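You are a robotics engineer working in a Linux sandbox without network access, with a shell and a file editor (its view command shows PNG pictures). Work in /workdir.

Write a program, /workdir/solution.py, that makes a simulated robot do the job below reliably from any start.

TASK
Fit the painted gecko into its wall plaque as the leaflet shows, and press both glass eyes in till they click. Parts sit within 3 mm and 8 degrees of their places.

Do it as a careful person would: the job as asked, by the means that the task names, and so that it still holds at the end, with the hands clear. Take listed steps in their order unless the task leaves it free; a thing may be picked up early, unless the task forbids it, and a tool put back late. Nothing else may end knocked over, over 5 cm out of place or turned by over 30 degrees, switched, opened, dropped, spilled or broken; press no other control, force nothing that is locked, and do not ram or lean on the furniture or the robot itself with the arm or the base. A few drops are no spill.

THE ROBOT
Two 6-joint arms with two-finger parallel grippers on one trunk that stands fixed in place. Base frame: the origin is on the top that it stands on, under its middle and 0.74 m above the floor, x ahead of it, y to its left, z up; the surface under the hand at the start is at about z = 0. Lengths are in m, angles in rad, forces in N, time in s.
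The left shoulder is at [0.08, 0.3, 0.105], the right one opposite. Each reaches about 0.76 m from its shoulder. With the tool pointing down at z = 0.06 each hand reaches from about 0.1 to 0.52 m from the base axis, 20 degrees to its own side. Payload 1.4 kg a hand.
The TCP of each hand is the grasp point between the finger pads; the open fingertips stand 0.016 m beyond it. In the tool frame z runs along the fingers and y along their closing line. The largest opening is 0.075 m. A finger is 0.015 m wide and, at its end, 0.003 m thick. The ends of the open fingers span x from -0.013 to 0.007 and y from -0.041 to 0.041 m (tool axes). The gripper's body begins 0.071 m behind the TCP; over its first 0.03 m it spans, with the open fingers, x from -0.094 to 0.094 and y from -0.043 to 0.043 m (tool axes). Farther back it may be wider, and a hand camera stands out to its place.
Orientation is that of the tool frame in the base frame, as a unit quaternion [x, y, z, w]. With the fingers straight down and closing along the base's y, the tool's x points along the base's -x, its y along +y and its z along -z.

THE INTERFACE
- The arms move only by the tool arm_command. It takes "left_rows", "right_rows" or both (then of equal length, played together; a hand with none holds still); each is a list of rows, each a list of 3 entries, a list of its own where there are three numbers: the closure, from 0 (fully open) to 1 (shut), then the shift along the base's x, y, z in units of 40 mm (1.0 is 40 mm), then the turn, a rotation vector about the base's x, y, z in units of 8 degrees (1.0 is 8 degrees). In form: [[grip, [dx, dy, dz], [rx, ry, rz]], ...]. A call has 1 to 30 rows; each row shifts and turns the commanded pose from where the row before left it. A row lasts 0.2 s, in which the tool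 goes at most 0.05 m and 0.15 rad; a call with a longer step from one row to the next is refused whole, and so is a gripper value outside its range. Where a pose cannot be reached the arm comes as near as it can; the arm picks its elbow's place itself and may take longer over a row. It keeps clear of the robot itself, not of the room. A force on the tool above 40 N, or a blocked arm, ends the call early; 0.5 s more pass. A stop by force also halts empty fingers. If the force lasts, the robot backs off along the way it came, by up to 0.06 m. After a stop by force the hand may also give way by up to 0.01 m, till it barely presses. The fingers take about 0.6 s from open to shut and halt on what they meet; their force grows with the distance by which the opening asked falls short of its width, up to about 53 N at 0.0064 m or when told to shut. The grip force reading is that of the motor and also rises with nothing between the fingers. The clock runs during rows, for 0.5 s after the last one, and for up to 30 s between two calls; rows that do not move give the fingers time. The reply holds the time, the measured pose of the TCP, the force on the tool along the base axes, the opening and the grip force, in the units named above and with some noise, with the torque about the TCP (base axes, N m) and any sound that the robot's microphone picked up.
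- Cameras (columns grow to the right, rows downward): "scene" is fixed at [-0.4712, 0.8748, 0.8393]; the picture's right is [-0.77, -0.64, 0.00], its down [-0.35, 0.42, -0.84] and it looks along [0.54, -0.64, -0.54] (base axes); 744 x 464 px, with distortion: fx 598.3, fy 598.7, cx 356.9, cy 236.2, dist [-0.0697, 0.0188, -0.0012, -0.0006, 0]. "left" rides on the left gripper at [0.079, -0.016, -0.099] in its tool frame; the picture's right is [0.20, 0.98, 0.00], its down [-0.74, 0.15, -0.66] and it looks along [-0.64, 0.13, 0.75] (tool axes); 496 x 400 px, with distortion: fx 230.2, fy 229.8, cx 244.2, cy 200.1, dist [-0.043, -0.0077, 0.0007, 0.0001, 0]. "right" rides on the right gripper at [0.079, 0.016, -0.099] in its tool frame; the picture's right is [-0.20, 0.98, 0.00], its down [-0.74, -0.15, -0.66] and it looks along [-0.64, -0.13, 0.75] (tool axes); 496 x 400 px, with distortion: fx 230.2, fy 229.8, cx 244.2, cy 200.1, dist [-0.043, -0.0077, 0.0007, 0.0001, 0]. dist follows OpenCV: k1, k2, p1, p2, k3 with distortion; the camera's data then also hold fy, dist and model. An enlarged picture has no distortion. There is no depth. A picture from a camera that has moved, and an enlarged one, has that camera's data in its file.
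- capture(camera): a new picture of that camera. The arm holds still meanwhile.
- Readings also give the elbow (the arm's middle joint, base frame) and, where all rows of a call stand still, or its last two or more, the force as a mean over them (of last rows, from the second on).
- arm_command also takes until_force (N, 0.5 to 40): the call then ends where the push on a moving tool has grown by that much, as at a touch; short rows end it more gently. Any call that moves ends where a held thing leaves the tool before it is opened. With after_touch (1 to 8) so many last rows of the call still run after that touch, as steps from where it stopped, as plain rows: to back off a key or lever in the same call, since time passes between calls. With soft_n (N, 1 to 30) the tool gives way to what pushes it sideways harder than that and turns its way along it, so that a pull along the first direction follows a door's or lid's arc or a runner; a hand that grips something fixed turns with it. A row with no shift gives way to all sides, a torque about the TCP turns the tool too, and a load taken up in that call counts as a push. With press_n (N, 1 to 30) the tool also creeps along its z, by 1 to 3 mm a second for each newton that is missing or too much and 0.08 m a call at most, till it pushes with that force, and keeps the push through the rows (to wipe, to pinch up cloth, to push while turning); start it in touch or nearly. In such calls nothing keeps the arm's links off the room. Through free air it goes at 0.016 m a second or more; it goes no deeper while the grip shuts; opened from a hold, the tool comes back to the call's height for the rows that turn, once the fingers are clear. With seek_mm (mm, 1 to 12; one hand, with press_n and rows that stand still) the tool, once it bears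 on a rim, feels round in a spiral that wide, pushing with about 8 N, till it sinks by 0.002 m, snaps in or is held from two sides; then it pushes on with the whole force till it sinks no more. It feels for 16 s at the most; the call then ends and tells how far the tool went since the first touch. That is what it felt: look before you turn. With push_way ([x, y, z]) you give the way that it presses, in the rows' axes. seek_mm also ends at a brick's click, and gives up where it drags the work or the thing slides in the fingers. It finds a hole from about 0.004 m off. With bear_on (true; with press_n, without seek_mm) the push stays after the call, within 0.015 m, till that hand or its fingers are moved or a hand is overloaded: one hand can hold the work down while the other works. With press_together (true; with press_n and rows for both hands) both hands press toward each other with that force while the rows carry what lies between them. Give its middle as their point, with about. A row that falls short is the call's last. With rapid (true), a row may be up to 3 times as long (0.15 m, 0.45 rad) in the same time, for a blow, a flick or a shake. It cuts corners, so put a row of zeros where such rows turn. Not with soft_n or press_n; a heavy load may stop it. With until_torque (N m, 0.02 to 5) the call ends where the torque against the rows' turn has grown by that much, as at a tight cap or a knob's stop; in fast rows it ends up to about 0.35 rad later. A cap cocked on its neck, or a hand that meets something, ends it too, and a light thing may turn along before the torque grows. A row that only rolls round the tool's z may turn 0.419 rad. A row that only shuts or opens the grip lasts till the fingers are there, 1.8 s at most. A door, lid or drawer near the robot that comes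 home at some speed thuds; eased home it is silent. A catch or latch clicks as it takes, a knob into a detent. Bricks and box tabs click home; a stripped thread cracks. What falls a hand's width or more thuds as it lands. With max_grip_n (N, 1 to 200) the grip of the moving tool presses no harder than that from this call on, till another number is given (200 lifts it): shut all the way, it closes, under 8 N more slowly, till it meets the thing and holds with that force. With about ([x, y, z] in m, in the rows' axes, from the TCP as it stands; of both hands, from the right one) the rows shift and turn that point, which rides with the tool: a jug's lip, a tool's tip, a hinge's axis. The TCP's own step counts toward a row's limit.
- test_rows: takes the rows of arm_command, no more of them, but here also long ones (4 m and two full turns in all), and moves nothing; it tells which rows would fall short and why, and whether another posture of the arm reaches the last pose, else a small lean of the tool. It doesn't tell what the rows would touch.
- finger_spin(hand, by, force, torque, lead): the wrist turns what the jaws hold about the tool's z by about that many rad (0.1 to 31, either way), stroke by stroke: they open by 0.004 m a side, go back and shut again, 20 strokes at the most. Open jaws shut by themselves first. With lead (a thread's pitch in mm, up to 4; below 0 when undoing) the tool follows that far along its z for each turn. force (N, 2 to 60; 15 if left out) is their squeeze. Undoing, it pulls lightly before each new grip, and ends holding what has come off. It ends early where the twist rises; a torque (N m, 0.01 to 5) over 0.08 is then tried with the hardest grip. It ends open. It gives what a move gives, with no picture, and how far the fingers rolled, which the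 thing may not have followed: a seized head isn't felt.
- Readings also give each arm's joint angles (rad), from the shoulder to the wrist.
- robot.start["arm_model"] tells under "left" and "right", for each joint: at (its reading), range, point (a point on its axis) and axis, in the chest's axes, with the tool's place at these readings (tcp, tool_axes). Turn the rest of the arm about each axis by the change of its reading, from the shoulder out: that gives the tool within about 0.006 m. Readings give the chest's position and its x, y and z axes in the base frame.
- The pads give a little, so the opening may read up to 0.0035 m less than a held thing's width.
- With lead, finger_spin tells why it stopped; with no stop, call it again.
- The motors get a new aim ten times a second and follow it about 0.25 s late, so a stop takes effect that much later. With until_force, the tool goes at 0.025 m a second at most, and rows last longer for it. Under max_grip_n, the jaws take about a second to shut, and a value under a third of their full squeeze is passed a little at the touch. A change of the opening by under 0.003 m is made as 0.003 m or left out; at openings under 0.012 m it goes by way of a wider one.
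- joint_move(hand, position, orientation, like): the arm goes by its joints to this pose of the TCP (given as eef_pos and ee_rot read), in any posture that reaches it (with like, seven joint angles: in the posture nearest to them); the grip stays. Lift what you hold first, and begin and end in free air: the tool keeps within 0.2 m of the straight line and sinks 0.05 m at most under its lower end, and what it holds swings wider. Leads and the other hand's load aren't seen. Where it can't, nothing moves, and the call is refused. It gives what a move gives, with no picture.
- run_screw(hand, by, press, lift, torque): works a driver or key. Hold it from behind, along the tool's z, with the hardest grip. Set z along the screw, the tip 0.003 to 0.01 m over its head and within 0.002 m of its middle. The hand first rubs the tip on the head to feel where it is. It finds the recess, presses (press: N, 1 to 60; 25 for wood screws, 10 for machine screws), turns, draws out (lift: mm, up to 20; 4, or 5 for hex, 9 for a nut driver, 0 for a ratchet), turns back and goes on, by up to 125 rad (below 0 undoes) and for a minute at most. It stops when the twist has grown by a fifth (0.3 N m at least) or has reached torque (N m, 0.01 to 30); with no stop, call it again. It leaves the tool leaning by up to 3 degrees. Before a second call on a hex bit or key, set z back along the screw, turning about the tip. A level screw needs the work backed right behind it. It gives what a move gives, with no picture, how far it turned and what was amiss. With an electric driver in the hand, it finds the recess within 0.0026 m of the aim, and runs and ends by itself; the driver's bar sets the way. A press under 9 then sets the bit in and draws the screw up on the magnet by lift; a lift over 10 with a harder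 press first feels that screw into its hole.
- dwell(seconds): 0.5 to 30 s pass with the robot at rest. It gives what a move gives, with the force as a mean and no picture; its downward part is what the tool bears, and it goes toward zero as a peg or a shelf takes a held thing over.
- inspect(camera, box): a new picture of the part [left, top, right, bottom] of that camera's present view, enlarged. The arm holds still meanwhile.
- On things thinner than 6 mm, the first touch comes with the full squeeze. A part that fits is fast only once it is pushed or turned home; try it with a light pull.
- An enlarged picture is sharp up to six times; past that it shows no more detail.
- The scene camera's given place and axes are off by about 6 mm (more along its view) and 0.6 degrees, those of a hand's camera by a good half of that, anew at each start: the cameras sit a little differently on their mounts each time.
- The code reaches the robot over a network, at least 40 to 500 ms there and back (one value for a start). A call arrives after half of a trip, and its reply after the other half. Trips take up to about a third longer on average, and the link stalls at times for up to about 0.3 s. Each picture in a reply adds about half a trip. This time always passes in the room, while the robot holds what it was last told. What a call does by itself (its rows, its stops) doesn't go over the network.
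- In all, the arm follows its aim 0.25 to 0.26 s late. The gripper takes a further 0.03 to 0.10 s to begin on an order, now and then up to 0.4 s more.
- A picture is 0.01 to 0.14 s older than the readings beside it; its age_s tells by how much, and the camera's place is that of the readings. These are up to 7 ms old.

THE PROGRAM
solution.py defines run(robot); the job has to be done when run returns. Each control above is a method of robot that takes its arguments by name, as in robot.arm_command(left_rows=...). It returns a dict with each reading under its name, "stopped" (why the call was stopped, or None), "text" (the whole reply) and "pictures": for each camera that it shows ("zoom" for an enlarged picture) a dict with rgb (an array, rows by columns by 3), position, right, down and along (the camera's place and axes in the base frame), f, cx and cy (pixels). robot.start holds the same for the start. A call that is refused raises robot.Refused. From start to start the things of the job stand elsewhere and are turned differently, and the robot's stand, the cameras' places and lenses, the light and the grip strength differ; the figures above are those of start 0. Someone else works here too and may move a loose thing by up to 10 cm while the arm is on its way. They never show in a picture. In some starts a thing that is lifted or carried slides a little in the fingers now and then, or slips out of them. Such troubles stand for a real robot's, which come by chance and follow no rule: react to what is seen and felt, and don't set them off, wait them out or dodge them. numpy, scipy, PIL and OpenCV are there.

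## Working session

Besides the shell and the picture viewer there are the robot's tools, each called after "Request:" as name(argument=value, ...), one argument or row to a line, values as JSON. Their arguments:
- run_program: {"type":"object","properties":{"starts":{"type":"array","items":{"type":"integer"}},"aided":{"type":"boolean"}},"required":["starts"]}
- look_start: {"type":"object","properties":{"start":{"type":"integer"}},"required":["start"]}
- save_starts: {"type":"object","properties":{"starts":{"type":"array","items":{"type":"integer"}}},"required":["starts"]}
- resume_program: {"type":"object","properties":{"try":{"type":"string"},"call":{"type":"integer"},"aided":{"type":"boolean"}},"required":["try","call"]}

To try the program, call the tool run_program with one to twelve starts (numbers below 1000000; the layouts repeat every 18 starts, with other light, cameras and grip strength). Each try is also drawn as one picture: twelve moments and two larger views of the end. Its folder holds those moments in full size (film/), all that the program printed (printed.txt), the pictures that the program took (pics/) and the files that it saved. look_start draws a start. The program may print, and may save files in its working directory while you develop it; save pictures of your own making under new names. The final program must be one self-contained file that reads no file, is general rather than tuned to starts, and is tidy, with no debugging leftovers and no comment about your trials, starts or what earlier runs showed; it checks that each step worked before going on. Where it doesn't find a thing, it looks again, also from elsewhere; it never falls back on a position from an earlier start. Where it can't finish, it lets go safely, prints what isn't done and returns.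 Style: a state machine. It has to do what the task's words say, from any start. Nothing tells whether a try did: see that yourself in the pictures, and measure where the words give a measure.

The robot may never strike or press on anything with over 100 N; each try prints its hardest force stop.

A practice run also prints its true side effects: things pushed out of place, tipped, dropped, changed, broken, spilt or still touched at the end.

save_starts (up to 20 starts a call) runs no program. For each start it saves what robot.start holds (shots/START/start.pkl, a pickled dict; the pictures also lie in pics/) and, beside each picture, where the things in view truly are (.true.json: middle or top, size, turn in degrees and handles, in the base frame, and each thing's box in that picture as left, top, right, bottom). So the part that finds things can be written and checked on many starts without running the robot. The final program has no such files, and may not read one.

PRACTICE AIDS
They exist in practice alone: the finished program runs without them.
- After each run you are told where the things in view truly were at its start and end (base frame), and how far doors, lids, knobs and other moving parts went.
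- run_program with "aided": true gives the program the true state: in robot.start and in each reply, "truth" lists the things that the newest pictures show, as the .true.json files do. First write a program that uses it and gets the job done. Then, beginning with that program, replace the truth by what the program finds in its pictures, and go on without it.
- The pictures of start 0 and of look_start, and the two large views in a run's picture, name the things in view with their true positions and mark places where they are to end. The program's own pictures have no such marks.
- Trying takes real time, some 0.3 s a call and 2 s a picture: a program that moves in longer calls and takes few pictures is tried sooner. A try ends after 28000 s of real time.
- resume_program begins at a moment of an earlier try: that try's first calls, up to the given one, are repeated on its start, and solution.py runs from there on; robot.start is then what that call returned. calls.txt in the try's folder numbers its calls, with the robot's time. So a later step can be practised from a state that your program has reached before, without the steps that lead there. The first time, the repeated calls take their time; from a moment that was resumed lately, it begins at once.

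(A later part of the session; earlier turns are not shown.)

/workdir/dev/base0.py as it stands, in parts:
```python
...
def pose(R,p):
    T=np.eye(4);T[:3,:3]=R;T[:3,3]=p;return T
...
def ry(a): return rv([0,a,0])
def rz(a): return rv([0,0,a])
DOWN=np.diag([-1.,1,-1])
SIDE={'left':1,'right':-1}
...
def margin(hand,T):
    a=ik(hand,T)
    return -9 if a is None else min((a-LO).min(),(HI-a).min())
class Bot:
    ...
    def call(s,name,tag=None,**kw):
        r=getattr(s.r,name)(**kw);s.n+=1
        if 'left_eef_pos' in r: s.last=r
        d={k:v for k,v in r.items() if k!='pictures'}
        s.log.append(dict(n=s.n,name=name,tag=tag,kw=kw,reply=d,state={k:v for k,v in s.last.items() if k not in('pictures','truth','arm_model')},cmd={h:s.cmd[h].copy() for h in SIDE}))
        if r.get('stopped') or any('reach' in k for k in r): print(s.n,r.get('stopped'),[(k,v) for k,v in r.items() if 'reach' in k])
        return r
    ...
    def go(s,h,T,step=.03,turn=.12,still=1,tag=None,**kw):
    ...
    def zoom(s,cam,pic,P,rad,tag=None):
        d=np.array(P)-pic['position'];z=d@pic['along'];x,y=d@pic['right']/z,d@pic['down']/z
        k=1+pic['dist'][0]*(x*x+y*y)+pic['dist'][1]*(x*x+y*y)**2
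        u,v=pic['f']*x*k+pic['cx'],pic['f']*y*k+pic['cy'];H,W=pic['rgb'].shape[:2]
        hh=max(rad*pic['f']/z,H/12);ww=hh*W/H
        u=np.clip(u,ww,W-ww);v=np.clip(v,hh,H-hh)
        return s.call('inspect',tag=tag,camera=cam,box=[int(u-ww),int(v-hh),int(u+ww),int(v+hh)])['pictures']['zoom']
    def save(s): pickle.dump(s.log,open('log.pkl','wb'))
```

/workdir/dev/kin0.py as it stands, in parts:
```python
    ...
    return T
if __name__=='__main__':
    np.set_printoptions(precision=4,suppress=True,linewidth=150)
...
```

Request:
run_program(
  starts=[2,13],
  aided=true,
)

```text
start 2: the program ran to its end; ended at 88 s after 114 calls; force stops 0; side effects: none; picture: runs/004_start2/film.png
truly, at the start (base frame, m): gecko plaque middle [0.379, -0.045, 0.008], turned -92.0 degrees; gecko body middle [0.266, 0.23, 0.018], turned -143.0 degrees; gecko head middle [0.45, -0.364, 0.018], turned 112.0 degrees; thick tail piece middle [0.333, -0.434, 0.018], turned 106.0 degrees; curled tail piece middle [0.285, 0.375, 0.008], turned 158.0 degrees; right front leg middle [0.532, -0.343, 0.008], turned -159.0 degrees; left front leg middle [0.385, 0.204, 0.018], turned -105.0 degrees; right hind leg middle [0.528, 0.298, 0.008], turned 32.0 degrees; left hind leg middle [0.353, -0.306, 0.018], turned -60.0 degrees; glass eye middle [0.46, 0.225, 0.021], turned -90.0 degrees; glass eye middle [0.515, 0.455, 0.006], turned -99.0 degrees; left gecko board middle [0.36, 0.245, 0.009], turned -90.0 degrees; right gecko board middle [0.36, -0.345, 0.005], turned -90.0 degrees; gecko leaflet middle [0.623, -0.022, 0.133], turned -92.0 degrees
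truly, at the end (base frame, m): gecko plaque middle [0.379, -0.045, 0.008], turned -92.0 degrees; gecko body middle [0.266, 0.23, 0.018], turned -143.0 degrees; gecko head middle [0.45, -0.364, 0.018], turned 112.0 degrees; thick tail piece middle [0.333, -0.434, 0.018], turned 106.0 degrees; curled tail piece middle [0.285, 0.375, 0.008], turned 158.0 degrees; right front leg middle [0.532, -0.343, 0.008], turned -159.0 degrees; left front leg middle [0.385, 0.204, 0.018], turned -105.0 degrees; right hind leg middle [0.528, 0.298, 0.008], turned 32.0 degrees; left hind leg middle [0.353, -0.306, 0.018], turned -60.0 degrees; glass eye middle [0.46, 0.225, 0.021], turned -90.0 degrees; glass eye middle [0.515, 0.455, 0.006], turned -99.0 degrees; right gecko board middle [0.36, -0.345, 0.005], turned -90.0 degrees; left gecko board middle [0.36, 0.245, 0.009], turned -90.0 degrees
62  0.0018 -0.01  ] [-2.6, -0.4, -1.2]
2 [0.4   0.3   0.139] [0.3961 0.2963 0.127 ] [ 0.009   0.0101 -0.0644  0.0399  0.0018 -0.01  ] [1.6, 0.1, -1.3]
2 [0.4   0.3   0.138] [0.3963 0.2965 0.1268] [ 0.009   0.0095 -0.0595  0.0376  0.0018 -0.01  ] [0.7, -0.5, 0.9]
2 [0.4   0.3   0.137] [0.3963 0.2964 0.1265] [ 0.009   0.0068 -0.0566  0.0353  0.0018 -0.01  ] [1.8, 0.0, 1.0]
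2 [0.4   0.3   0.136] [0.3968 0.2967 0.1256] [ 0.007   0.0062 -0.0527  0.034   0.0018 -0.01  ] [0.1, -0.2, 1.4]
2 [0.4   0.3   0.135] [0.3967 0.2966 0.124 ] [ 0.007   0.0057 -0.0538  0.0358  0.0018 -0.01  ] [1.8, 0.3, 0.9]
2 [0.4   0.3   0.134] [0.3958 0.2967 0.1221] [ 0.007   0.0071 -0.059   0.0365  0.0018 -0.01  ] [0.4, -0.4, 1.3]
2 [0.4   0.3   0.133] [0.3956 0.2968 0.12  ] [ 0.007   0.0045 -0.0612  0.0373  0.0018 -0.009 ] [-5.1, -0.6, -2.9]
2 [0.4   0.3   0.132] [0.3963 0.2967 0.1204] [ 0.007   0.004  -0.0565  0.0371  0.0018 -0.01  ] [0.3, 0.0, 0.9]
2 [0.4   0.3   0.131] [0.3962 0.2969 0.119 ] [ 0.007   0.0035 -0.0568  0.0358  0.0018 -0.009 ] [0.9, -0.1, 0.9]
2 [0.4  0.3  0.13] [0.3959 0.2964 0.1178] [ 0.009   0.0051 -0.0571  0.0366  0.0018 -0.01  ] [1.1, -0.4, 0.6]
2 [0.4   0.3   0.129] [0.3956 0.2965 0.1163] [ 0.007   0.0046 -0.0594  0.0374  0.0018 -0.01  ] [3.9, 0.3, 2.3]
2 [0.4   0.3   0.128] [0.3958 0.2967 0.1161] [ 0.007   0.0021 -0.0548  0.0333  0.0018 -0.01  ] [1.2, -0.3, 0.1]
2 [0.4   0.3   0.127] [0.3964 0.2968 0.1153] [ 0.007   0.0037 -0.0522  0.0351  0.0018 -0.01  ] [0.6, -0.6, 1.2]
2 [0.4   0.3   0.126] [0.3967 0.2966 0.1142] [ 0.007   0.0033 -0.0527  0.0339  0.0018 -0.009 ] [0.7, -0.4, 1.1]
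2 [0.4   0.3   0.125] [0.3967 0.2965 0.1136] [ 0.009   0.0029 -0.0521  0.0338  0.0018 -0.01  ] [2.5, -0.2, 0.8]
2 [0.4   0.3   0.124] [0.3969 0.2972 0.1122] [ 0.007   0.0006 -0.0506  0.0366  0.0018 -0.009 ] [1.6, -0.8, 2.0]
2 [0.4   0.3   0.125] [0.397  0.2961 0.1125] [ 0.009   0.0029 -0.0551  0.0388  0.0018 -0.01  ] [-3.4, 0.5, 0.2]
2 [0.4   0.3   0.126] [0.3967 0.2966 0.1125] [ 0.007   0.0013 -0.0597  0.0429  0.0018 -0.01  ] [-2.3, -0.1, 0.3]
2 [0.4   0.3   0.127] [0.3962 0.2964 0.1125] [ 0.007   0.0017 -0.0642  0.0451  0.0018 -0.01  ] [-2.2, 0.0, -1.5]
2 [0.4   0.3   0.128] [0.396  0.2969 0.1135] [ 0.007   0.0041 -0.0658  0.0463  0.0018 -0.009 ] [-0.6, -0.2, -1.1]
2 [0.4   0.3   0.129] [0.3968 0.2964 0.1151] [ 0.009   0.0046 -0.0634  0.0444  0.0018 -0.01  ] [2.1, 0.6, 0.1]
2 [0.4  0.3  0.13] [0.3963 0.2967 0.1154] [ 0.007   0.0051 -0.0661  0.0456  0.0018 -0.009 ] [-0.9, -0.3, -0.6]

start 13: the program ran to its end; ended at 92 s after 114 calls; force stops 0; side effects: none; picture: runs/004_start13/film.png
truly, at the start (base frame, m): gecko plaque middle [0.379, 0.053, 0.008], turned -90.0 degrees; gecko body middle [0.326, 0.499, 0.008], turned -178.0 degrees; gecko head middle [0.238, -0.201, 0.018], turned 6.0 degrees; thick tail piece middle [0.339, -0.318, 0.018], turned -33.0 degrees; curled tail piece middle [0.202, 0.149, 0.008], turned -136.0 degrees; right front leg middle [0.219, -0.121, 0.008], turned -117.0 degrees; left front leg middle [0.379, 0.301, 0.018], turned -107.0 degrees; right hind leg middle [0.381, 0.387, 0.018], turned -173.0 degrees; left hind leg middle [0.353, -0.206, 0.018], turned -60.0 degrees; glass eye middle [0.455, 0.319, 0.021], turned -92.0 degrees; glass eye middle [0.616, 0.409, 0.006], turned 177.0 degrees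; right gecko board middle [0.36, -0.245, 0.005], turned -90.0 degrees; left gecko board middle [0.356, 0.343, 0.009], turned -92.0 degrees; gecko leaflet middle [0.621, 0.031, 0.133], turned -92.0 degrees
truly, at the end (base frame, m): gecko plaque middle [0.379, 0.053, 0.008], turned -90.0 degrees; gecko body middle [0.326, 0.499, 0.008], turned -178.0 degrees; gecko head middle [0.238, -0.201, 0.018], turned 6.0 degrees; thick tail piece middle [0.339, -0.318, 0.018], turned -33.0 degrees; curled tail piece middle [0.202, 0.149, 0.008], turned -136.0 degrees; right front leg middle [0.219, -0.121, 0.008], turned -117.0 degrees; left front leg middle [0.379, 0.301, 0.018], turned -107.0 degrees; right hind leg middle [0.381, 0.387, 0.018], turned -173.0 degrees; left hind leg middle [0.353, -0.206, 0.018], turned -60.0 degrees; glass eye middle [0.455, 0.319, 0.021], turned -92.0 degrees; glass eye middle [0.616, 0.409, 0.006], turned 177.0 degrees; left gecko board middle [0.356, 0.343, 0.009], turned -92.0 degrees
048 -0.01  ] [-1.7, 0.3, -0.6]
2 [0.4   0.3   0.139] [0.3986 0.2957 0.1334] [ 0.009   0.0101 -0.0344  0.0259  0.0048 -0.01  ] [-2.7, -0.1, -1.7]
2 [0.4   0.3   0.138] [0.3988 0.2957 0.133 ] [ 0.009   0.0095 -0.0335  0.0236  0.0048 -0.01  ] [1.2, -0.1, 0.9]
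2 [0.4   0.3   0.137] [0.3982 0.2955 0.1325] [ 0.009   0.0088 -0.0296  0.0213  0.0048 -0.01  ] [0.4, -0.6, 0.6]
2 [0.4   0.3   0.136] [0.3981 0.2959 0.1305] [ 0.009   0.0082 -0.0357  0.024   0.0048 -0.01  ] [2.8, 0.1, 1.8]
2 [0.4   0.3   0.135] [0.3983 0.296  0.1297] [ 0.009   0.0077 -0.0328  0.0218  0.0048 -0.01  ] [1.8, -0.2, 0.3]
2 [0.4   0.3   0.134] [0.3981 0.296  0.1293] [ 0.009   0.0071 -0.029   0.0205  0.0048 -0.01  ] [0.5, -0.6, -0.1]
2 [0.4   0.3   0.133] [0.3981 0.2961 0.1288] [ 0.007   0.0065 -0.0282  0.0183  0.0048 -0.01  ] [1.7, -0.4, 1.3]
2 [0.4   0.3   0.132] [0.3984 0.2959 0.1277] [ 0.007   0.006  -0.0265  0.0171  0.0048 -0.01  ] [0.7, -0.5, 0.5]
2 [0.4   0.3   0.131] [0.3987 0.2956 0.1263] [ 0.009   0.0075 -0.0288  0.0198  0.0048 -0.01  ] [5.4, -0.1, 1.6]
2 [0.4  0.3  0.13] [0.3987 0.2958 0.1261] [ 0.009   0.0051 -0.0241  0.0156  0.0048 -0.01  ] [0.1, 0.1, 1.1]
2 [0.4   0.3   0.129] [0.398  0.2954 0.1235] [ 0.01    0.0046 -0.0304  0.0204  0.0048 -0.01  ] [-1.9, 0.1, -1.0]
2 [0.4   0.3   0.128] [0.3979 0.2958 0.1236] [ 0.009   0.0061 -0.0258  0.0163  0.0048 -0.01  ] [1.8, 0.1, 0.4]
2 [0.4   0.3   0.127] [0.3985 0.2959 0.123 ] [ 0.009   0.0057 -0.0232  0.0161  0.0048 -0.01  ] [1.0, 0.9, 0.7]
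2 [0.4   0.3   0.126] [0.3986 0.2963 0.1222] [ 0.007   0.0033 -0.0217  0.0149  0.0048 -0.009 ] [-2.0, -0.9, -0.5]
2 [0.4   0.3   0.125] [0.3977 0.296  0.1195] [ 0.009   0.0049 -0.0291  0.0178  0.0048 -0.01  ] [-2.2, 0.9, -1.0]
2 [0.4   0.3   0.124] [0.3982 0.2959 0.1194] [ 0.009   0.0046 -0.0246  0.0156  0.0048 -0.01  ] [1.4, -0.3, -0.3]
2 [0.4   0.3   0.125] [0.3979 0.2951 0.1193] [ 0.01    0.0049 -0.0311  0.0198  0.0048 -0.01  ] [-2.0, -0.1, -0.8]
2 [0.4   0.3   0.126] [0.3979 0.2959 0.1191] [ 0.009   0.0053 -0.0357  0.0239  0.0048 -0.01  ] [1.8, 0.2, 0.2]
2 [0.4   0.3   0.127] [0.3979 0.2959 0.1194] [ 0.009   0.0057 -0.0382  0.0281  0.0048 -0.01  ] [-1.9, 0.5, -0.7]
2 [0.4   0.3   0.128] [0.3983 0.2959 0.1207] [ 0.009   0.0061 -0.0358  0.0273  0.0048 -0.01  ] [-1.4, -0.3, -0.9]
2 [0.4   0.3   0.129] [0.3989 0.2958 0.1226] [ 0.009   0.0046 -0.0334  0.0254  0.0048 -0.01  ] [-2.2, -0.2, -0.9]
2 [0.4  0.3  0.13] [0.3987 0.2961 0.1235] [ 0.007   0.0051 -0.0331  0.0266  0.0048 -0.009 ] [-7.2, 0.0, -3.5]
```

```bash
cd /workdir; ls runs; ls runs/*start2 runs/*start2/pics; cat runs/*start2/printed.txt | head -120
```

```text
002_start1
003_start8
004_start13
004_start2
runs/004_start2:
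calls.txt
film
film.png
log.pkl
pics
printed.txt
solution.py

runs/004_start2/pics:
000_left.json
000_left.png
000_right.json
000_right.png
000_scene.json
000_scene.png
117_scene.json
117_scene.png
118_zoom.json
118_zoom.png
119_zoom.json
119_zoom.png
120_zoom.json
120_zoom.png
121_zoom.json
121_zoom.png
122_zoom.json
122_zoom.png
123_zoom.json
123_zoom.png
124_zoom.json
124_zoom.png
125_zoom.json
125_zoom.png
126_zoom.json
126_zoom.png
127_zoom.json
127_zoom.png
128_zoom.json
128_zoom.png
129_zoom.json
129_zoom.png
[[-0.9999 -0.002  -0.016   0.3966]
 [-0.002   1.     -0.002   0.297 ]
 [ 0.016  -0.002  -0.9999  0.1171]
 [ 0.      0.      0.      1.    ]] [-0.0067  0.4403  1.3201  1.3972 -0.0021  0.0087] [-0.007   0.44    1.321   1.396  -0.0018  0.009 ] [[-0.9999 -0.002  -0.0154  0.3967]
 [-0.002   1.     -0.0017  0.2969]
 [ 0.0154 -0.0017 -0.9999  0.117 ]
 [ 0.      0.      0.      1.    ]]
[0.3966 0.2969 0.1171] [ 0.3974 -0.2962  0.1218]
[0.3966 0.2969 0.1171] [ 0.3974 -0.2962  0.1218]
[0.3966 0.2969 0.1171] [ 0.3974 -0.2962  0.1218]
0 [0.401 0.3   0.13 ] [0.3966 0.2968 0.117 ] [ 0.007   0.0075 -0.0655  0.0406  0.0018 -0.009 ] [-5.0, 0.9, -2.0]
0 [0.402 0.3   0.13 ] [0.3979 0.2967 0.1176] [ 0.007   0.0089 -0.063   0.0407  0.0018 -0.009 ] [-2.2, 0.0, -1.4]
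0 [0.403 0.3   0.13 ] [0.3987 0.2974 0.1177] [ 0.005   0.0094 -0.0645  0.0427  0.0018 -0.007 ] [-6.8, -0.5, -2.9]
0 [0.404 0.3   0.13 ] [0.4003 0.2967 0.1174] [ 0.007   0.0088 -0.0641  0.0448  0.0018 -0.009 ] [-2.1, 0.0, -0.8]
0 [0.405 0.3   0.13 ] [0.4015 0.2967 0.118 ] [ 0.007   0.0083 -0.0627  0.0419  0.0018 -0.009 ] [-2.2, 0.8, -0.2]
0 [0.406 0.3   0.13 ] [0.4018 0.297  0.1175] [ 0.007   0.0109 -0.0673  0.0441  0.0018 -0.009 ] [-2.9, -0.4, -0.4]
0 [0.407 0.3   0.13 ] [0.403  0.2966 0.1168] [ 0.007   0.0084 -0.065   0.0442  0.0018 -0.009 ] [-7.0, -1.0, -3.2]
0 [0.408 0.3   0.13 ] [0.4043 0.2966 0.1175] [ 0.007   0.0079 -0.0628  0.0435  0.0018 -0.009 ] [-3.6, 0.8, -1.1]
0 [0.409 0.3   0.13 ] [0.405  0.2956 0.1173] [ 0.01    0.0085 -0.0666  0.0437  0.0018 -0.009 ] [-8.3, 1.1, -3.2]
0 [0.41 0.3  0.13] [0.4058 0.2968 0.1177] [ 0.007   0.0121 -0.0694  0.0459  0.0018 -0.009 ] [-3.2, -0.2, -0.2]
0 [0.409 0.3   0.13 ] [0.4058 0.2968 0.1177] [ 0.007   0.0075 -0.0626  0.0437  0.0018 -0.009 ] [-2.3, 0.2, -1.1]
0 [0.408 0.3   0.13 ] [0.4058 0.2969 0.1177] [ 0.007   0.0039 -0.0558  0.0435  0.0018 -0.009 ] [1.1, -0.3, 0.7]
0 [0.407 0.3   0.13 ] [0.4052 0.2963 0.1173] [ 0.009  -0.0006 -0.053   0.0412  0.0018 -0.009 ] [4.6, -0.1, 2.6]
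0 [0.406 0.3   0.13 ] [0.4027 0.2968 0.1157] [ 0.007  -0.0011 -0.0583  0.0391  0.0018 -0.009 ] [2.4, -0.3, 0.3]
0 [0.405 0.3   0.13 ] [0.4013 0.2969 0.1155] [ 0.007  -0.0007 -0.0607  0.0399  0.0018 -0.009 ] [2.4, 0.4, 1.1]
0 [0.404 0.3   0.13 ] [0.4008 0.2972 0.1159] [ 0.007  -0.0032 -0.0561  0.0378  0.0018 -0.009 ] [2.3, -0.5, 0.4]
0 [0.403 0.3   0.13 ] [0.3999 0.2967 0.1166] [ 0.007  -0.0026 -0.0545  0.0357  0.0018 -0.009 ] [2.9, -0.9, 0.9]
0 [0.402 0.3   0.13 ] [0.3985 0.2968 0.1166] [ 0.007  -0.0021 -0.055   0.0357  0.0018 -0.009 ] [4.8, 0.2, 1.9]
0 [0.401 0.3   0.13 ] [0.3984 0.2968 0.1164] [ 0.007  -0.0065 -0.0485  0.0336  0.0018 -0.009 ] [2.8, -0.8, 0.8]
0 [0.4  0.3  0.13] [0.397  0.2967 0.1162] [ 0.007  -0.0059 -0.0501  0.0336  0.0018 -0.009 ] [2.8, -0.2, 0.5]
0 [0.399 0.3   0.13 ] [0.3956 0.2966 0.1162] [ 0.007  -0.0034 -0.0527  0.0347  0.0018 -0.009 ] [2.3, 0.3, 0.4]
0 [0.398 0.3   0.13 ] [0.3948 0.2966 0.1161] [ 0.009  -0.0037 -0.0514  0.0347  0.0018 -0.009 ] [4.1, 0.0, 1.3]
0 [0.397 0.3   0.13 ] [0.3939 0.296  0.1164] [ 0.01   -0.0051 -0.0511  0.0348  0.0018 -0.009 ] [5.6, 0.4, 2.3]
0 [0.396 0.3   0.13 ] [0.3927 0.2959 0.1162] [ 0.01   -0.0035 -0.0528  0.0359  0.0018 -0.009 ] [7.1, 1.0, 2.5]
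0 [0.395 0.3   0.13 ] [0.3917 0.2971 0.116 ] [ 0.007  -0.0048 -0.0536  0.036   0.0018 -0.007 ] [1.9, -0.7, 0.6]
0 [0.394 0.3   0.13 ] [0.3899 0.2969 0.1157] [ 0.007  -0.0022 -0.0584  0.0361  0.0018 -0.009 ] [3.1, 0.5, 1.1]
0 [0.395 0.3   0.13 ] [0.3899 0.2968 0.1156] [ 0.007   0.0022 -0.0626  0.038   0.0018 -0.009 ] [-0.1, -0.5, -1.2]
0 [0.396 0.3   0.13 ] [0.3912 0.2971 0.1164] [ 0.007   0.0045 -0.0658  0.0399  0.0018 -0.009 ] [-1.6, 0.3, -0.8]
0 [0.397 0.3   0.13 ] [0.3922 0.2974 0.1172] [ 0.005   0.0079 -0.0651  0.0398  0.0018 -0.007 ] [0.2, -0.7, -0.7]
0 [0.398 0.3   0.13 ] [0.3942 0.2969 0.1178] [ 0.007   0.0063 -0.0604  0.0397  0.0018 -0.009 ] [-4.5, -0.5, -2.2]
0 [0.399 0.3   0.13 ] [0.3952 0.2966 0.1171] [ 0.007   0.0076 -0.0637  0.0437  0.0018 -0.009 ] [-1.9, -0.9, -0.9]
0 [0.4  0.3  0.13] [0.3961 0.2967 0.1176] [ 0.007   0.0081 -0.0631  0.0416  0.0018 -0.009 ] [-2.6, 0.1, -0.4]
1 [0.4   0.301 0.13 ] [0.3965 0.2974 0.1176] [ 0.0076  0.0081 -0.0631  0.0416  0.0018 -0.0096] [-1.0, -0.7, 0.2]
1 [0.4   0.302 0.13 ] [0.3961 0.2978 0.1177] [ 0.0082  0.0081 -0.0631  0.0406  0.0018 -0.0122] [-1.4, -0.8, -0.3]
1 [0.4   0.303 0.13 ] [0.3961 0.299  0.1181] [ 0.0098  0.0071 -0.0592  0.0407  0.0018 -0.0108] [-1.8, -1.4, -0.3]
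1 [0.4   0.304 0.13 ] [0.3965 0.2998 0.118 ] [ 0.0104  0.0071 -0.0592  0.0407  0.0018 -0.0124] [-0.8, -1.0, -1.5]
1 [0.4   0.305 0.13 ] [0.3963 0.3016 0.1176] [ 0.008   0.0072 -0.0593  0.0407  0.0018 -0.011 ] [-1.1, 0.0, -0.1]
1 [0.4   0.306 0.13 ] [0.396  0.3021 0.1177] [ 0.0086  0.0073 -0.0594  0.0387  0.0018 -0.0126] [-5.4, -1.3, -2.7]
1 [0.4   0.307 0.13 ] [0.3963 0.303  0.1176] [ 0.0092  0.0073 -0.0595  0.0408  0.0018 -0.0112] [-1.1, 0.1, 0.4]
1 [0.4   0.308 0.13 ] [0.3963 0.3041 0.1176] [ 0.0088  0.0054 -0.0596  0.0408  0.0018 -0.0108] [-1.1, -0.6, -0.9]
1 [0.4   0.309 0.13 ] [0.3962 0.3044 0.1176] [ 0.0114  0.0055 -0.0598  0.0408  0.0018 -0.0134] [-1.7, -0.5, -0.8]
1 [0.4  0.31 0.13] [0.3963 0.3055 0.1176] [ 0.01    0.0056 -0.0599  0.0409  0.0018 -0.012 ] [-1.8, -0.9, -0.7]
1 [0.4   0.309 0.13 ] [0.3963 0.3055 0.1177] [ 0.0074  0.0055 -0.0598  0.0408  0.0018 -0.0094] [-2.2, -0.2, 0.1]
1 [0.4   0.308 0.13 ] [0.3963 0.3051 0.1177] [ 0.0068  0.0054 -0.0596  0.0408  0.0018 -0.0088] [0.5, -0.1, -0.4]
1 [0.4   0.307 0.13 ] [0.3961 0.3043 0.1178] [ 0.0062  0.0053 -0.0575  0.0388  0.0018 -0.0062] [-1.7, -0.5, -1.7]
1 [0.4   0.306 0.13 ] [0.3961 0.3039 0.1179] [ 0.0056  0.0053 -0.0574  0.0387  0.0018 -0.0036] [-2.2, 0.4, -1.1]
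1 [0.4   0.305 0.13 ] [0.3965 0.303  0.1176] [ 0.004   0.0052 -0.0593  0.0407  0.0018 -0.004 ] [-0.7, 0.6, -0.7]
1 [0.4   0.304 0.13 ] [0.3965 0.3023 0.1177] [ 0.0034  0.0051 -0.0592  0.0387  0.0018 -0.0034] [-3.5, 1.7, -1.5]
1 [0.4   0.303 0.13 ] [0.3964 0.3015 0.1176] [ 0.0028  0.0051 -0.0592  0.0387  0.0018 -0.0048] [-2.4, 0.4, -1.3]
1 [0.4   0.302 0.13 ] [0.3963 0.3    0.1178] [ 0.0032  0.0051 -0.0591  0.0406  0.0018 -0.0052] [-0.3, 0.0, 0.3]
1 [0.4   0.301 0.13 ] [0.3963 0.299  0.1177] [ 0.0046  0.0051 -0.0591  0.0386  0.0018 -0.0046] [-1.4, 0.1, -0.5]
1 [0.4  0.3  0.13] [0.3963 0.2987 0.1178] [ 0.002   0.0051 -0.0591  0.0386  0.0018 -0.003 ] [-0.6, 0.9, -0.3]
1 [0.4   0.299 0.13 ] [0.3963 0.297  0.1177] [ 0.0044  0.0051 -0.0591  0.0406  0.0018 -0.0044] [-0.1, 0.3, 0.5]
1 [0.4   0.298 0.13 ] [0.3964 0.2964 0.1177] [ 0.0038  0.0051 -0.0591  0.0406  0.0018 -0.0038] [0.0, 1.3, -0.6]
1 [0.4   0.297 0.13 ] [0.3963 0.2948 0.1179] [ 0.0042  0.0071 -0.0592  0.0407  0.0018 -0.0042] [6.2, 1.8, 1.8]
1 [0.4   0.296 0.13 ] [0.3962 0.2948 0.1177] [ 0.0016  0.0051 -0.0592  0.0407  0.0018 -0.0016] [-0.7, -0.3, 0.2]
1 [0.4   0.295 0.13 ] [0.3963 0.2931 0.1176] [ 0.004   0.0052 -0.0593  0.0407  0.0018 -0.004 ] [0.6, 0.6, 0.3]
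1 [0.4   0.294 0.13 ] [0.3961 0.2919 0.1175] [ 0.0054  0.0053 -0.0594  0.0407  0.0018 -0.0034] [-1.1, 0.3, -0.7]
1 [0.4   0.295 0.13 ] [0.3962 0.2922 0.1175] [ 0.006   0.0052 -0.0593  0.0407  0.0018 -0.006 ] [0.3, 1.0, 0.6]
1 [0.4   0.296 0.13 ] [0.3963 0.293  0.1176] [ 0.0066  0.0051 -0.0592  0.0407  0.0018 -0.0086] [-0.1, 0.0, 0.6]
1 [0.4   0.297 0.13 ] [0.3962 0.2935 0.1177] [ 0.0082  0.0051 -0.0592  0.0387  0.0018 -0.0092] [-1.1, -0.2, -0.5]
1 [0.4   0.298 0.13 ] [0.3963 0.2937 0.1178] [ 0.0108  0.0051 -0.0591  0.0386  0.0018 -0.0108] [-0.4, 0.0, -0.4]
1 [0.4   0.299 0.13 ] [0.3963 0.2949 0.1178] [ 0.0094  0.0051 -0.0591  0.0386  0.0018 -0.0114] [1.1, -1.1, 1.4]
1 [0.4  0.3  0.13] [0.3963 0.2957 0.1175] [ 0.01    0.0051 -0.0591  0.0386  0.0018 -0.01  ] [-5.4, -0.3, -2.0]
2 [0.4   0.3   0.131] [0.3961 0.2966 0.1177] [ 0.007   0.0055 -0.0638  0.0428  0.0018 -0.01  ] [0.3, 0.1, -1.6]
2 [0.4   0.3   0.132] [0.3962 0.2966 0.1188] [ 0.007   0.006  -0.0635  0.0441  0.0018 -0.01  ] [-0.6, -0.2, -0.8]
2 [0.4   0.3   0.133] [0.3961 0.2963 0.1191] [ 0.009   0.0065 -0.0662  0.0463  0.0018 -0.01  ] [-1.1, -0.2, -0.4]
2 [0.4   0.3   0.134] [0.3968 0.2963 0.1211] [ 0.009   0.0071 -0.063   0.0435  0.0018 -0.01  ] [-2.7, 0.0, -0.9]
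2 [0.4   0.3   0.135] [0.3962 0.2964 0.1215] [ 0.007   0.0077 -0.0678  0.0458  0.0018 -0.01  ] [-1.4, 0.3, -1.3]
2 [0.4   0.3   0.136] [0.3962 0.2962 0.1215] [ 0.009   0.0082 -0.0727  0.05    0.0018 -0.01  ] [-2.0, 0.5, -0.1]
2 [0.4   0.3   0.137] [0.396  0.2964 0.1232] [ 0.009   0.0088 -0.0706  0.0473  0.0018 -0.01  ] [-1.1, 0.4, -1.0]
2 [0.4   0.3   0.138] [0.3966 0.2963 0.1249] [ 0.009   0.0095 -0.0665  0.0446  0.0018 -0.01  ] [-2.5, -0.5, -0.5]
2 [0.4   0.3   0.139] [0.3966 0.2968 0.1263] [ 0.007   0.0101 -0.0674  0.0459  0.0018 -0.009 ] [4.3, -1.1, 0.8]
2 [0.4  0.3  0.14] [0.3961 0.2964 0.127 ] [ 0.009   0.0108 -0.0694  0.0462  0.0018 -0.01  ] [-2.6, -0.4, -1.2]
2 [0.4   0.3   0.139] [0.3961 0.2963 0.127 ] [ 0.009   0.0101 -0.0644  0.0399  0.0018 -0.01  ] [1.6, 0.1, -1.3]
2 [0.4   0.3   0.138] [0.3963 0.2965 0.1268] [ 0.009   0.0095 -0.0595  0.0376  0.0018 -0.01  ] [0.7, -0.5, 0.9]
2 [0.4   0.3   0.137] [0.3963 0.2964 0.1265] [ 0.009   0.0068 -0.0566  0.0353  0.0018 -0.01  ] [1.8, 0.0, 1.0]
2 [0.4   0.3   0.136] [0.3968 0.2967 0.1256] [ 0.007   0.0062 -0.0527  0.034   0.0018 -0.01  ] [0.1, -0.2, 1.4]
2 [0.4   0.3   0.135] [0.3967 0.2966 0.124 ] [ 0.007   0.0057 -0.0538  0.0358  0.0018 -0.01  ] [1.8, 0.3, 0.9]
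2 [0.4   0.3   0.134] [0.3958 0.2967 0.1221] [ 0.007   0.0071 -0.059   0.0365  0.0018 -0.01  ] [0.4, -0.4, 1.3]
2 [0.4   0.3   0.133] [0.3956 0.2968 0.12  ] [ 0.007   0.0045 -0.0612  0.0373  0.0018 -0.009 ] [-5.1, -0.6, -2.9]
2 [0.4   0.3   0.132] [0.3963 0.2967 0.1204] [ 0.007   0.004  -0.0565  0.0371  0.0018 -0.01  ] [0.3, 0.0, 0.9]
2 [0.4   0.3   0.131] [0.3962 0.2969 0.119 ] [ 0.007   0.0035 -0.0568  0.0358  0.0018 -0.009 ] [0.9, -0.1, 0.9]
2 [0.4  0.3  0.13] [0.3959 0.2964 0.1178] [ 0.009   0.0051 -0.0571  0.0366  0.0018 -0.01  ] [1.1, -0.4, 0.6]
2 [0.4   0.3   0.129] [0.3956 0.2965 0.1163] [ 0.007   0.0046 -0.0594  0.0374  0.0018 -0.01  ] [3.9, 0.3, 2.3]
2 [0.4   0.3   0.128] [0.3958 0.2967 0.1161] [ 0.007   0.0021 -0.0548  0.0333  0.0018 -0.01  ] [1.2, -0.3, 0.1]
2 [0.4   0.3   0.127] [0.3964 0.2968 0.1153] [ 0.007   0.0037 -0.0522  0.0351  0.0018 -0.01  ] [0.6, -0.6, 1.2]
2 [0.4   0.3   0.126] [0.3967 0.2966 0.1142] [ 0.007   0.0033 -0.0527  0.0339  0.0018 -0.009 ] [0.7, -0.4, 1.1]
2 [0.4   0.3   0.125] [0.3967 0.2965 0.1136] [ 0.009   0.0029 -0.0521  0.0338  0.0018 -0.01  ] [2.5, -0.2, 0.8]
2 [0.4   0.3   0.124] [0.3969 0.2972 0.1122] [ 0.007   0.0006 -0.0506  0.0366  0.0018 -0.009 ] [1.6, -0.8, 2.0]
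2 [0.4   0.3   0.125] [0.397  0.2961 0.1125] [ 0.009   0.0029 -0.0551  0.0388  0.0018 -0.01  ] [-3.4, 0.5, 0.2]
2 [0.4   0.3   0.126] [0.3967 0.2966 0.1125] [ 0.007   0.0013 -0.0597  0.0429  0.0018 -0.01  ] [-2.3, -0.1, 0.3]
2 [0.4   0.3   0.127] [0.3962 0.2964 0.1125] [ 0.007   0.0017 -0.0642  0.0451  0.0018 -0.01  ] [-2.2, 0.0, -1.5]
2 [0.4   0.3   0.128] [0.396  0.2969 0.1135] [ 0.007   0.0041 -0.0658  0.0463  0.0018 -0.009 ] [-0.6, -0.2, -1.1]
2 [0.4   0.3   0.129] [0.3968 0.2964 0.1151] [ 0.009   0.0046 -0.0634  0.0444  0.0018 -0.01  ] [2.1, 0.6, 0.1]
2 [0.4  0.3  0.13] [0.3963 0.2967 0.1154] [ 0.007   0.0051 -0.0661  0.0456  0.0018 -0.009 ] [-0.9, -0.3, -0.6]
```

```bash
cd /workdir; cat > dev/mont.py <<'EOF'
import sys,glob,cv2,numpy as np
def mont(ims,cols,w,out,labels=None):
    ims=[cv2.imread(i) if isinstance(i,str) else i for i in ims]
    ims=[cv2.resize(i,(w,int(i.shape[0]*w/i.shape[1])),interpolation=cv2.INTER_AREA if i.shape[1]>w else cv2.INTER_CUBIC) for i in ims]
    h=max(i.shape[0] for i in ims);rows=-(-len(ims)//cols)
    M=np.zeros((rows*h,cols*w,3),np.uint8)
    for k,i in enumerate(ims):
        if labels: cv2.putText(i,str(labels[k]),(3,14),0,.5,(255,0,255),1,cv2.LINE_AA)
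        M[k//cols*h:k//cols*h+i.shape[0],k%cols*w:(k%cols+1)*w]=i
    cv2.imwrite(out,M)
if __name__=='__main__':
    f=sys.argv[4:];mont(f,int(sys.argv[2]),int(sys.argv[3]),sys.argv[1],[x.split('/')[-1][:-4] for x in f])
EOF
python3 dev/mont.py v/a.png 3 560 runs/004_start13/pics/1*_zoom.png
```

```text
(no output)
```

View /workdir/v/a.png

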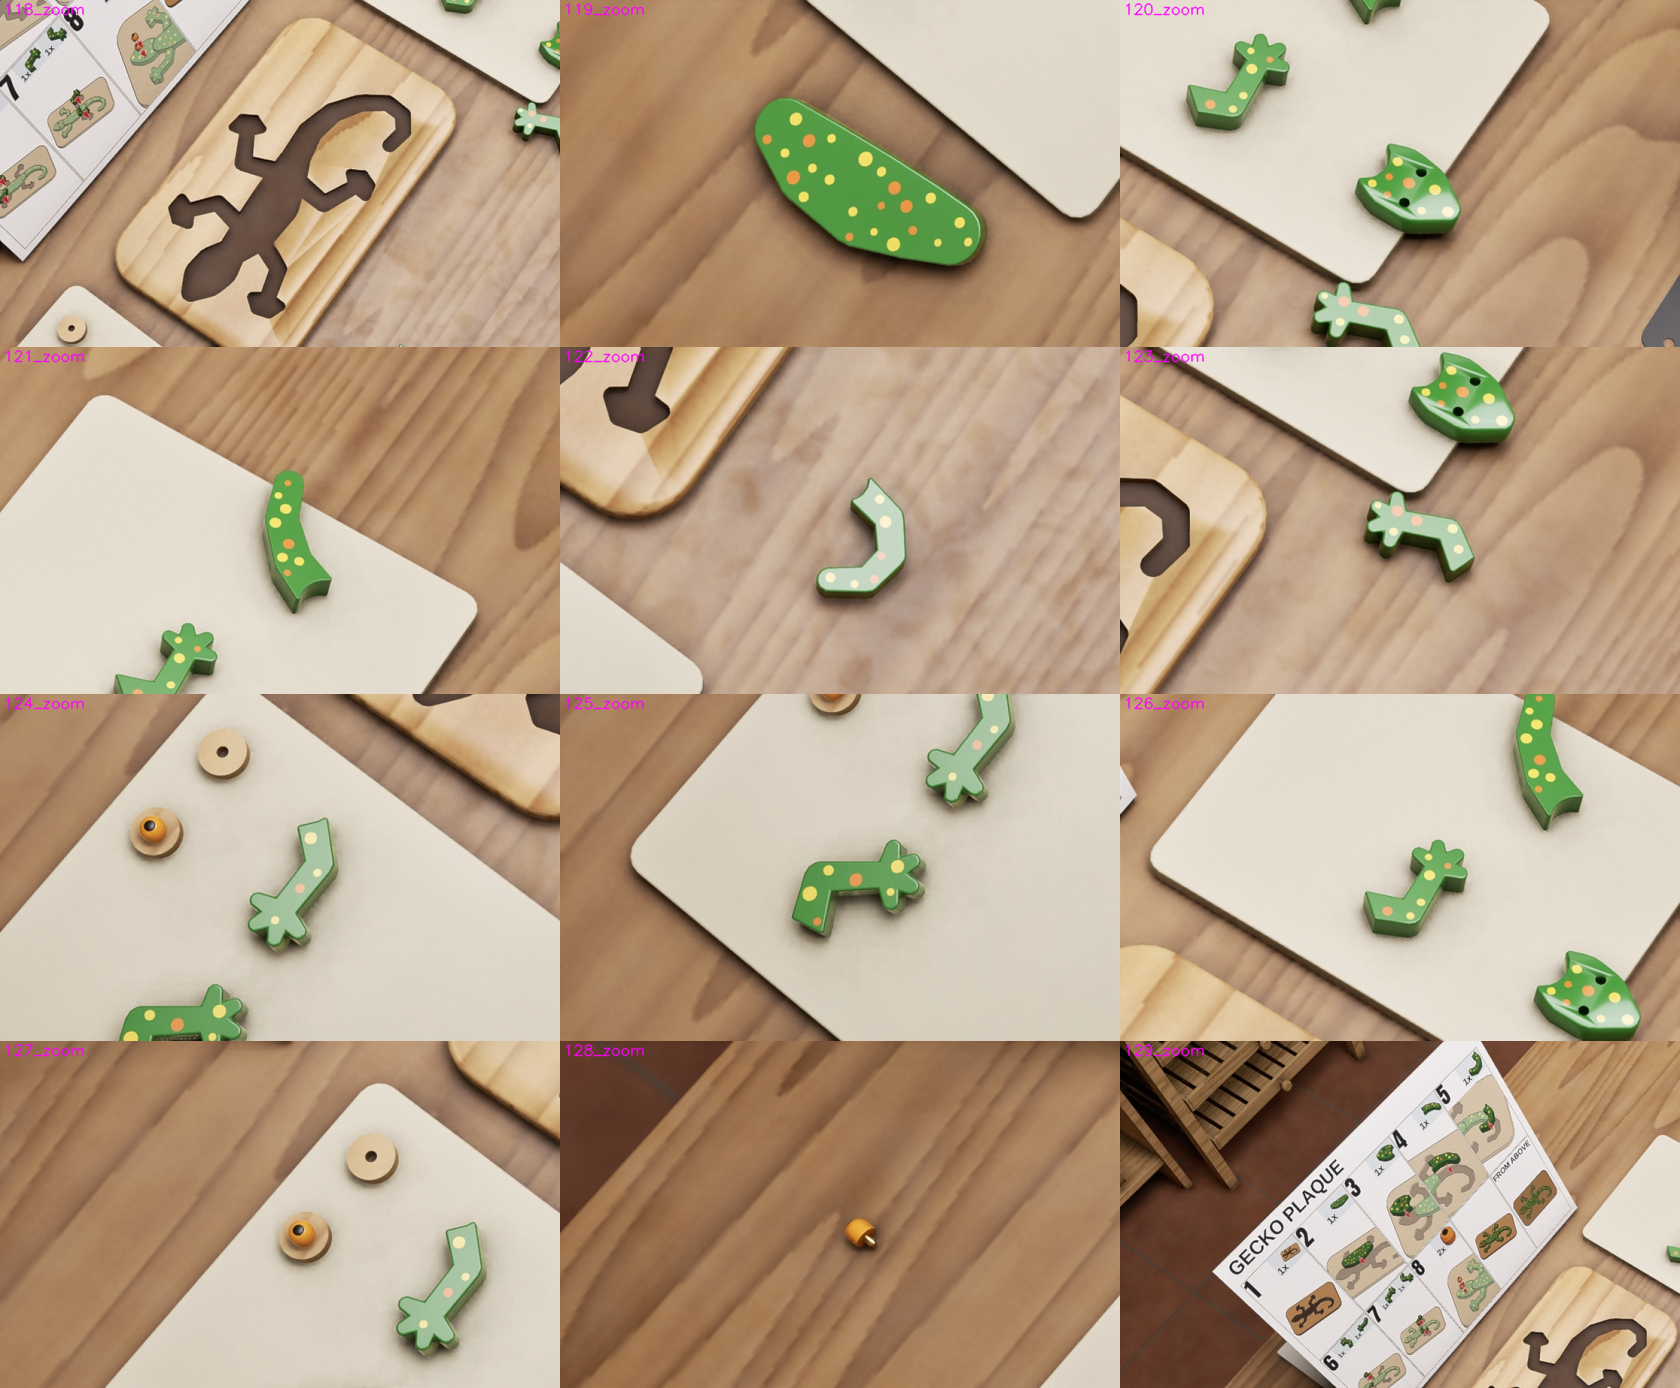

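```bash
cd /workdir; python3 dev/mont.py v/a.png 4 440 runs/004_start2/pics/1*_zoom.png; cat runs/004_start2/pics/117_scene.json; echo; cat runs/004_start13/pics/117_scene.json; echo; python3 -c "
import json
for s in range(18):
    d=json.load(open(f'shots/{s}/pics/000_scene.json'));l=json.load(open(f'shots/{s}/pics/000_left.json'));print(s,d['position'],d['along'],d['f'],d['cx'],d['cy'],l['f'],l['cx'],l['cy'],l['dist'][:2])
"
```

```text
{"position": [-0.2097, -0.5995, 1.2426], "right": [0.704, -0.7102, 0.0], "down": [-0.5934, -0.5882, -0.5494], "along": [0.3902, 0.3868, -0.8356], "f": 598.3, "cx": 356.9, "cy": 236.2, "fy": 598.7, "dist": [-0.0697, 0.0188, -0.0012, -0.0006, 0], "model": "radial", "age_s": 0.047}
{"position": [0.0872, 0.3692, 1.0449], "right": [-0.8234, -0.5675, 0.0], "down": [-0.5346, 0.7756, -0.3355], "along": [0.1904, -0.2763, -0.942], "f": 484.1, "cx": 356.9, "cy": 236.2, "fy": 484.4, "dist": [-0.0697, 0.0188, -0.0012, -0.0006, 0], "model": "radial", "age_s": 0.076}
0 [-0.4712, 0.8748, 0.8393] [0.5387, -0.6432, -0.5442] 598.3 356.9 236.2 230.2 244.2 200.1 [-0.043, -0.0077]
1 [-0.294, 0.6809, 1.1573] [0.3944, -0.4655, -0.7923] 598.3 356.9 236.2 230.2 244.2 200.1 [-0.043, -0.0077]
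2 [-0.2097, -0.5995, 1.2426] [0.3902, 0.3868, -0.8356] 598.3 356.9 236.2 230.2 244.2 200.1 [-0.043, -0.0077]
3 [-0.1789, 0.8551, 0.9951] [0.3746, -0.6183, -0.6909] 598.3 356.9 236.2 230.2 244.2 200.1 [-0.043, -0.0077]
4 [-0.1336, -0.7178, 1.1541] [0.3019, 0.5122, -0.8041] 598.3 356.9 236.2 230.2 244.2 200.1 [-0.043, -0.0077]
5 [-0.1601, -0.6869, 1.2032] [0.2927, 0.4794, -0.8273] 598.3 356.9 236.2 230.2 244.2 200.1 [-0.043, -0.0077]
6 [-0.2384, 0.5724, 1.2321] [0.388, -0.3847, -0.8375] 598.3 356.9 236.2 230.2 244.2 200.1 [-0.043, -0.0077]
7 [-0.3862, -0.8699, 1.3906] [0.4381, 0.5012, -0.7462] 598.3 356.9 236.2 230.2 244.2 200.1 [-0.043, -0.0077]
8 [0.0569, -0.4014, 0.9277] [0.2727, 0.4566, -0.8469] 518.2 356.9 236.2 230.2 244.2 200.1 [-0.043, -0.0077]
9 [-0.275, 1.0277, 1.3751] [0.3281, -0.5884, -0.739] 598.3 356.9 236.2 230.2 244.2 200.1 [-0.043, -0.0077]
10 [-0.4386, -0.9579, 1.1936] [0.4623, 0.5847, -0.6666] 598.3 356.9 236.2 230.2 244.2 200.1 [-0.043, -0.0077]
11 [-0.2056, -0.6613, 1.1587] [0.3819, 0.4829, -0.788] 598.3 356.9 236.2 230.2 244.2 200.1 [-0.043, -0.0077]
12 [-0.09, 0.5461, 0.9583] [0.3348, -0.4367, -0.835] 510.3 356.9 236.2 230.2 244.2 200.1 [-0.043, -0.0077]
13 [0.0872, 0.3692, 1.0449] [0.1904, -0.2763, -0.942] 484.1 356.9 236.2 230.2 244.2 200.1 [-0.043, -0.0077]
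14 [-0.1203, 0.5598, 0.9291] [0.3514, -0.4508, -0.8205] 499.5 356.9 236.2 230.2 244.2 200.1 [-0.043, -0.0077]
15 [-0.0388, 0.619, 0.8058] [0.3152, -0.626, -0.7132] 530.7 356.9 236.2 230.2 244.2 200.1 [-0.043, -0.0077]
16 [-0.0843, 0.7996, 1.2133] [0.2805, -0.5332, -0.7981] 598.3 356.9 236.2 230.2 244.2 200.1 [-0.043, -0.0077]
17 [-0.6182, -1.0595, 1.0269] [0.5597, 0.6348, -0.5327] 598.3 356.9 236.2 230.2 244.2 200.1 [-0.043, -0.0077]
```

View /workdir/v/a.png

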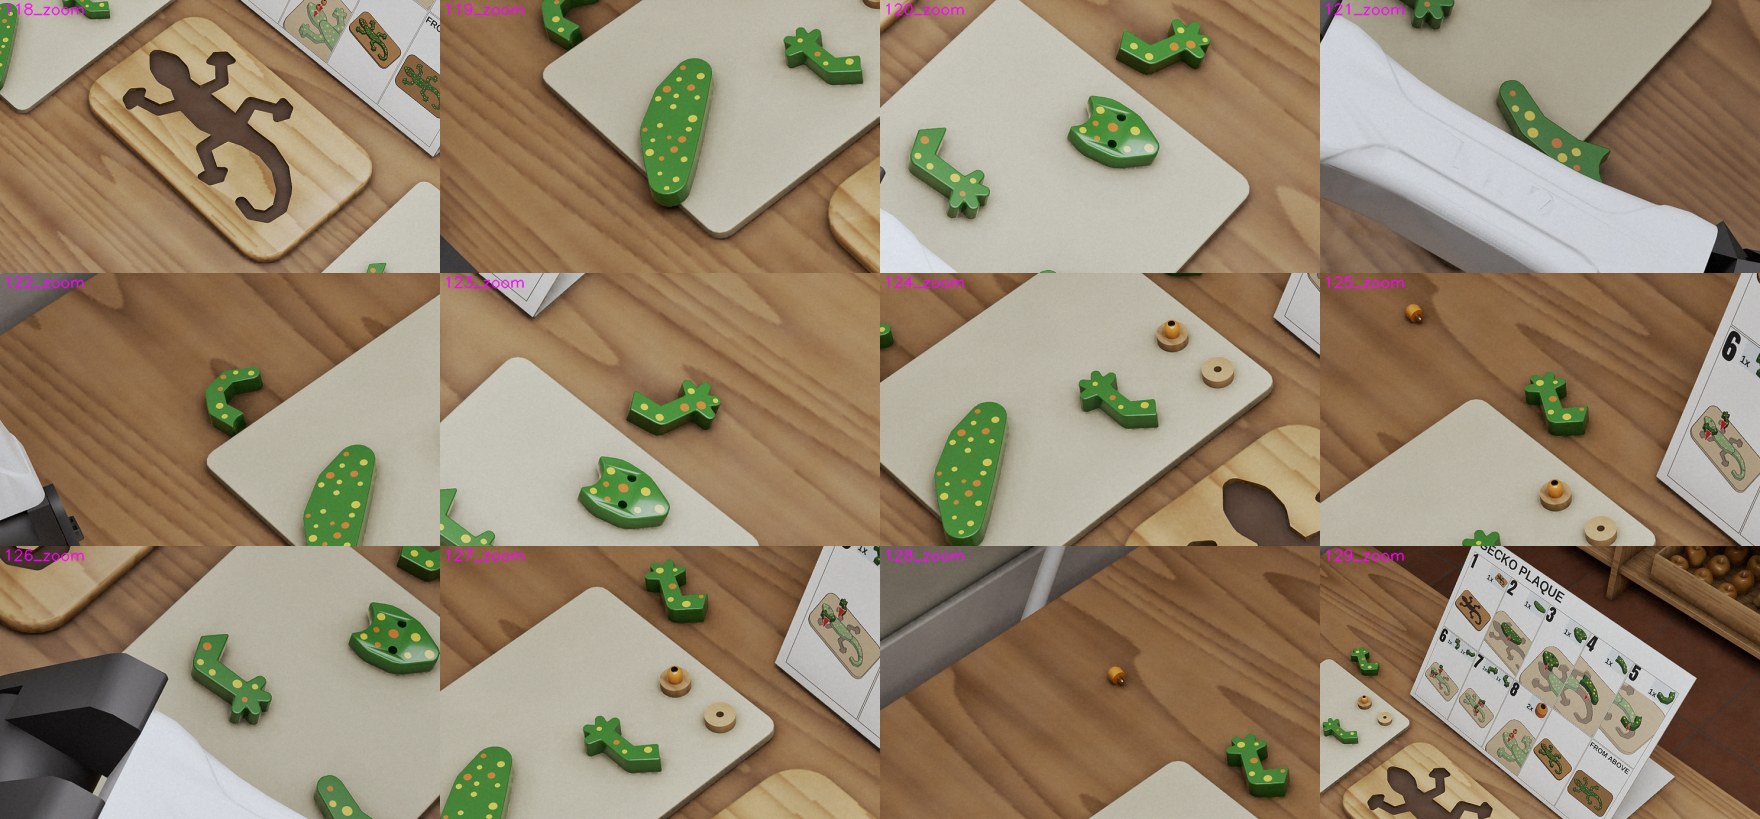

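```bash
cd /workdir; cat > dev/exp2.py <<'EOF'
GP=np.array([[x,y,z] for x in(-.094,.01) for y in(-.045,.045) for z in(-.071,-.1)]+[[.1,y,z] for y in(-.035,.035) for z in(-.08,-.12)]+[[-.044+.07*np.cos(t),.07*np.sin(t),z] for t in np.arange(8)*np.pi/4 for z in(-.17,-.27)]+[[0,.04,.016],[0,-.04,.016]])
def free(T,L):
    P=GP@T[:3,:3].T+T[:3,3]
    bad=(abs(P[:,1]-L[1])<.25)&(P[:,2]<.3)&(P[:,0]>L[0]-.0965-.03+.5*P[:,2])
    return not bad.any() and P[:,2].min()>.04 and np.hypot(P[:,0],P[:,1]).min()>.09
def look(h,P,roll,dz,back,L,tilt=0):
    a0=np.arctan2(P[1]-.3*SIDE[h],P[0]-.06)
    R=rz(a0)@ry(-tilt)@rz(roll)@DOWN
    T=pose(R,np.array(P)-R@[back,0,dz])
    return T if margin(h,T)>.04 and free(T,L) else None
def run(robot):
    b=Bot(robot);tr=robot.start['truth'];L=[t for t in tr if 'leaf' in t['name']][0]['centre']
    park={h:pose(rz(SIDE[h]*1.3)@ry(-.3)@DOWN,[.14,SIDE[h]*.62,.15]) for h in SIDE}
    def hop(h,T):
        for P in (b.cmd[h],T):
            Q=P.copy();Q[2,3]=max(Q[2,3],.11)
            if margin(h,Q)>0: b.go(h,Q,still=0)
        b.go(h,T,still=2)
    try:
        for h in SIDE: b.go(h,park[h])
        pic=b.call('capture',camera='scene')['pictures']['scene']
        for t in tr:
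            if 'board' in t['name'] or 'leaf' in t['name']: continue
            if 'plaque' in t['name']:
                b.zoom('scene',pic,t['centre'],.17,tag=('scene','plaque'))
                for dy in(-.1,0,.1):
                    for dx in(-.04,.04): b.zoom('scene',pic,np.add(t['centre'],[dx,dy,0]),.02,tag=('scene','plaque'))
            else: b.zoom('scene',pic,t['centre'],.02,tag=('scene',t['name']))
        for h in SIDE:
            for t in tr:
                P=np.array(t['centre'])
                if 'board' in t['name'] or 'leaf' in t['name']: continue
                if 'plaque' in t['name']:
                    for dx,dy in((0,.1),(0,0),(0,-.1),(-.05,.05),(-.05,-.05)):
                        for roll in(-1.8,-.9,0,.9,1.8):
                            T=look(h,P+[dx,dy,0],roll,.07,.03,L)
                            if T is None: continue
                            hop(h,T);b.call('capture',camera=h,tag=(h,'plaque'))
                elif P[1]*SIDE[h]>0:
                    for roll,tilt in((-1.9,.3),(0,0),(1.9,.3)):
                        T=look(h,P,roll,.07,.05,L,tilt)
                        if T is None: continue
                        hop(h,T);p=b.call('capture',camera=h,tag=(h,t['name']))['pictures'][h]
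                        b.zoom(h,p,P,max(t['size'])*.5+.012,tag=(h,t['name']))
            hop(h,park[h])
        h='left'
        for g in(0,.4,.6,.8,.86,1):
            b.grip[h]=g;b.go(h,b.cmd[h],still=6);b.call('capture',camera=h,tag=(h,'grip'));b.call('inspect',camera=h,box=[150,110,350,270],tag=(h,'grip'))
    finally: b.save()
EOF
cat dev/base0.py dev/exp2.py > solution.py
```

```text
(no output)
```

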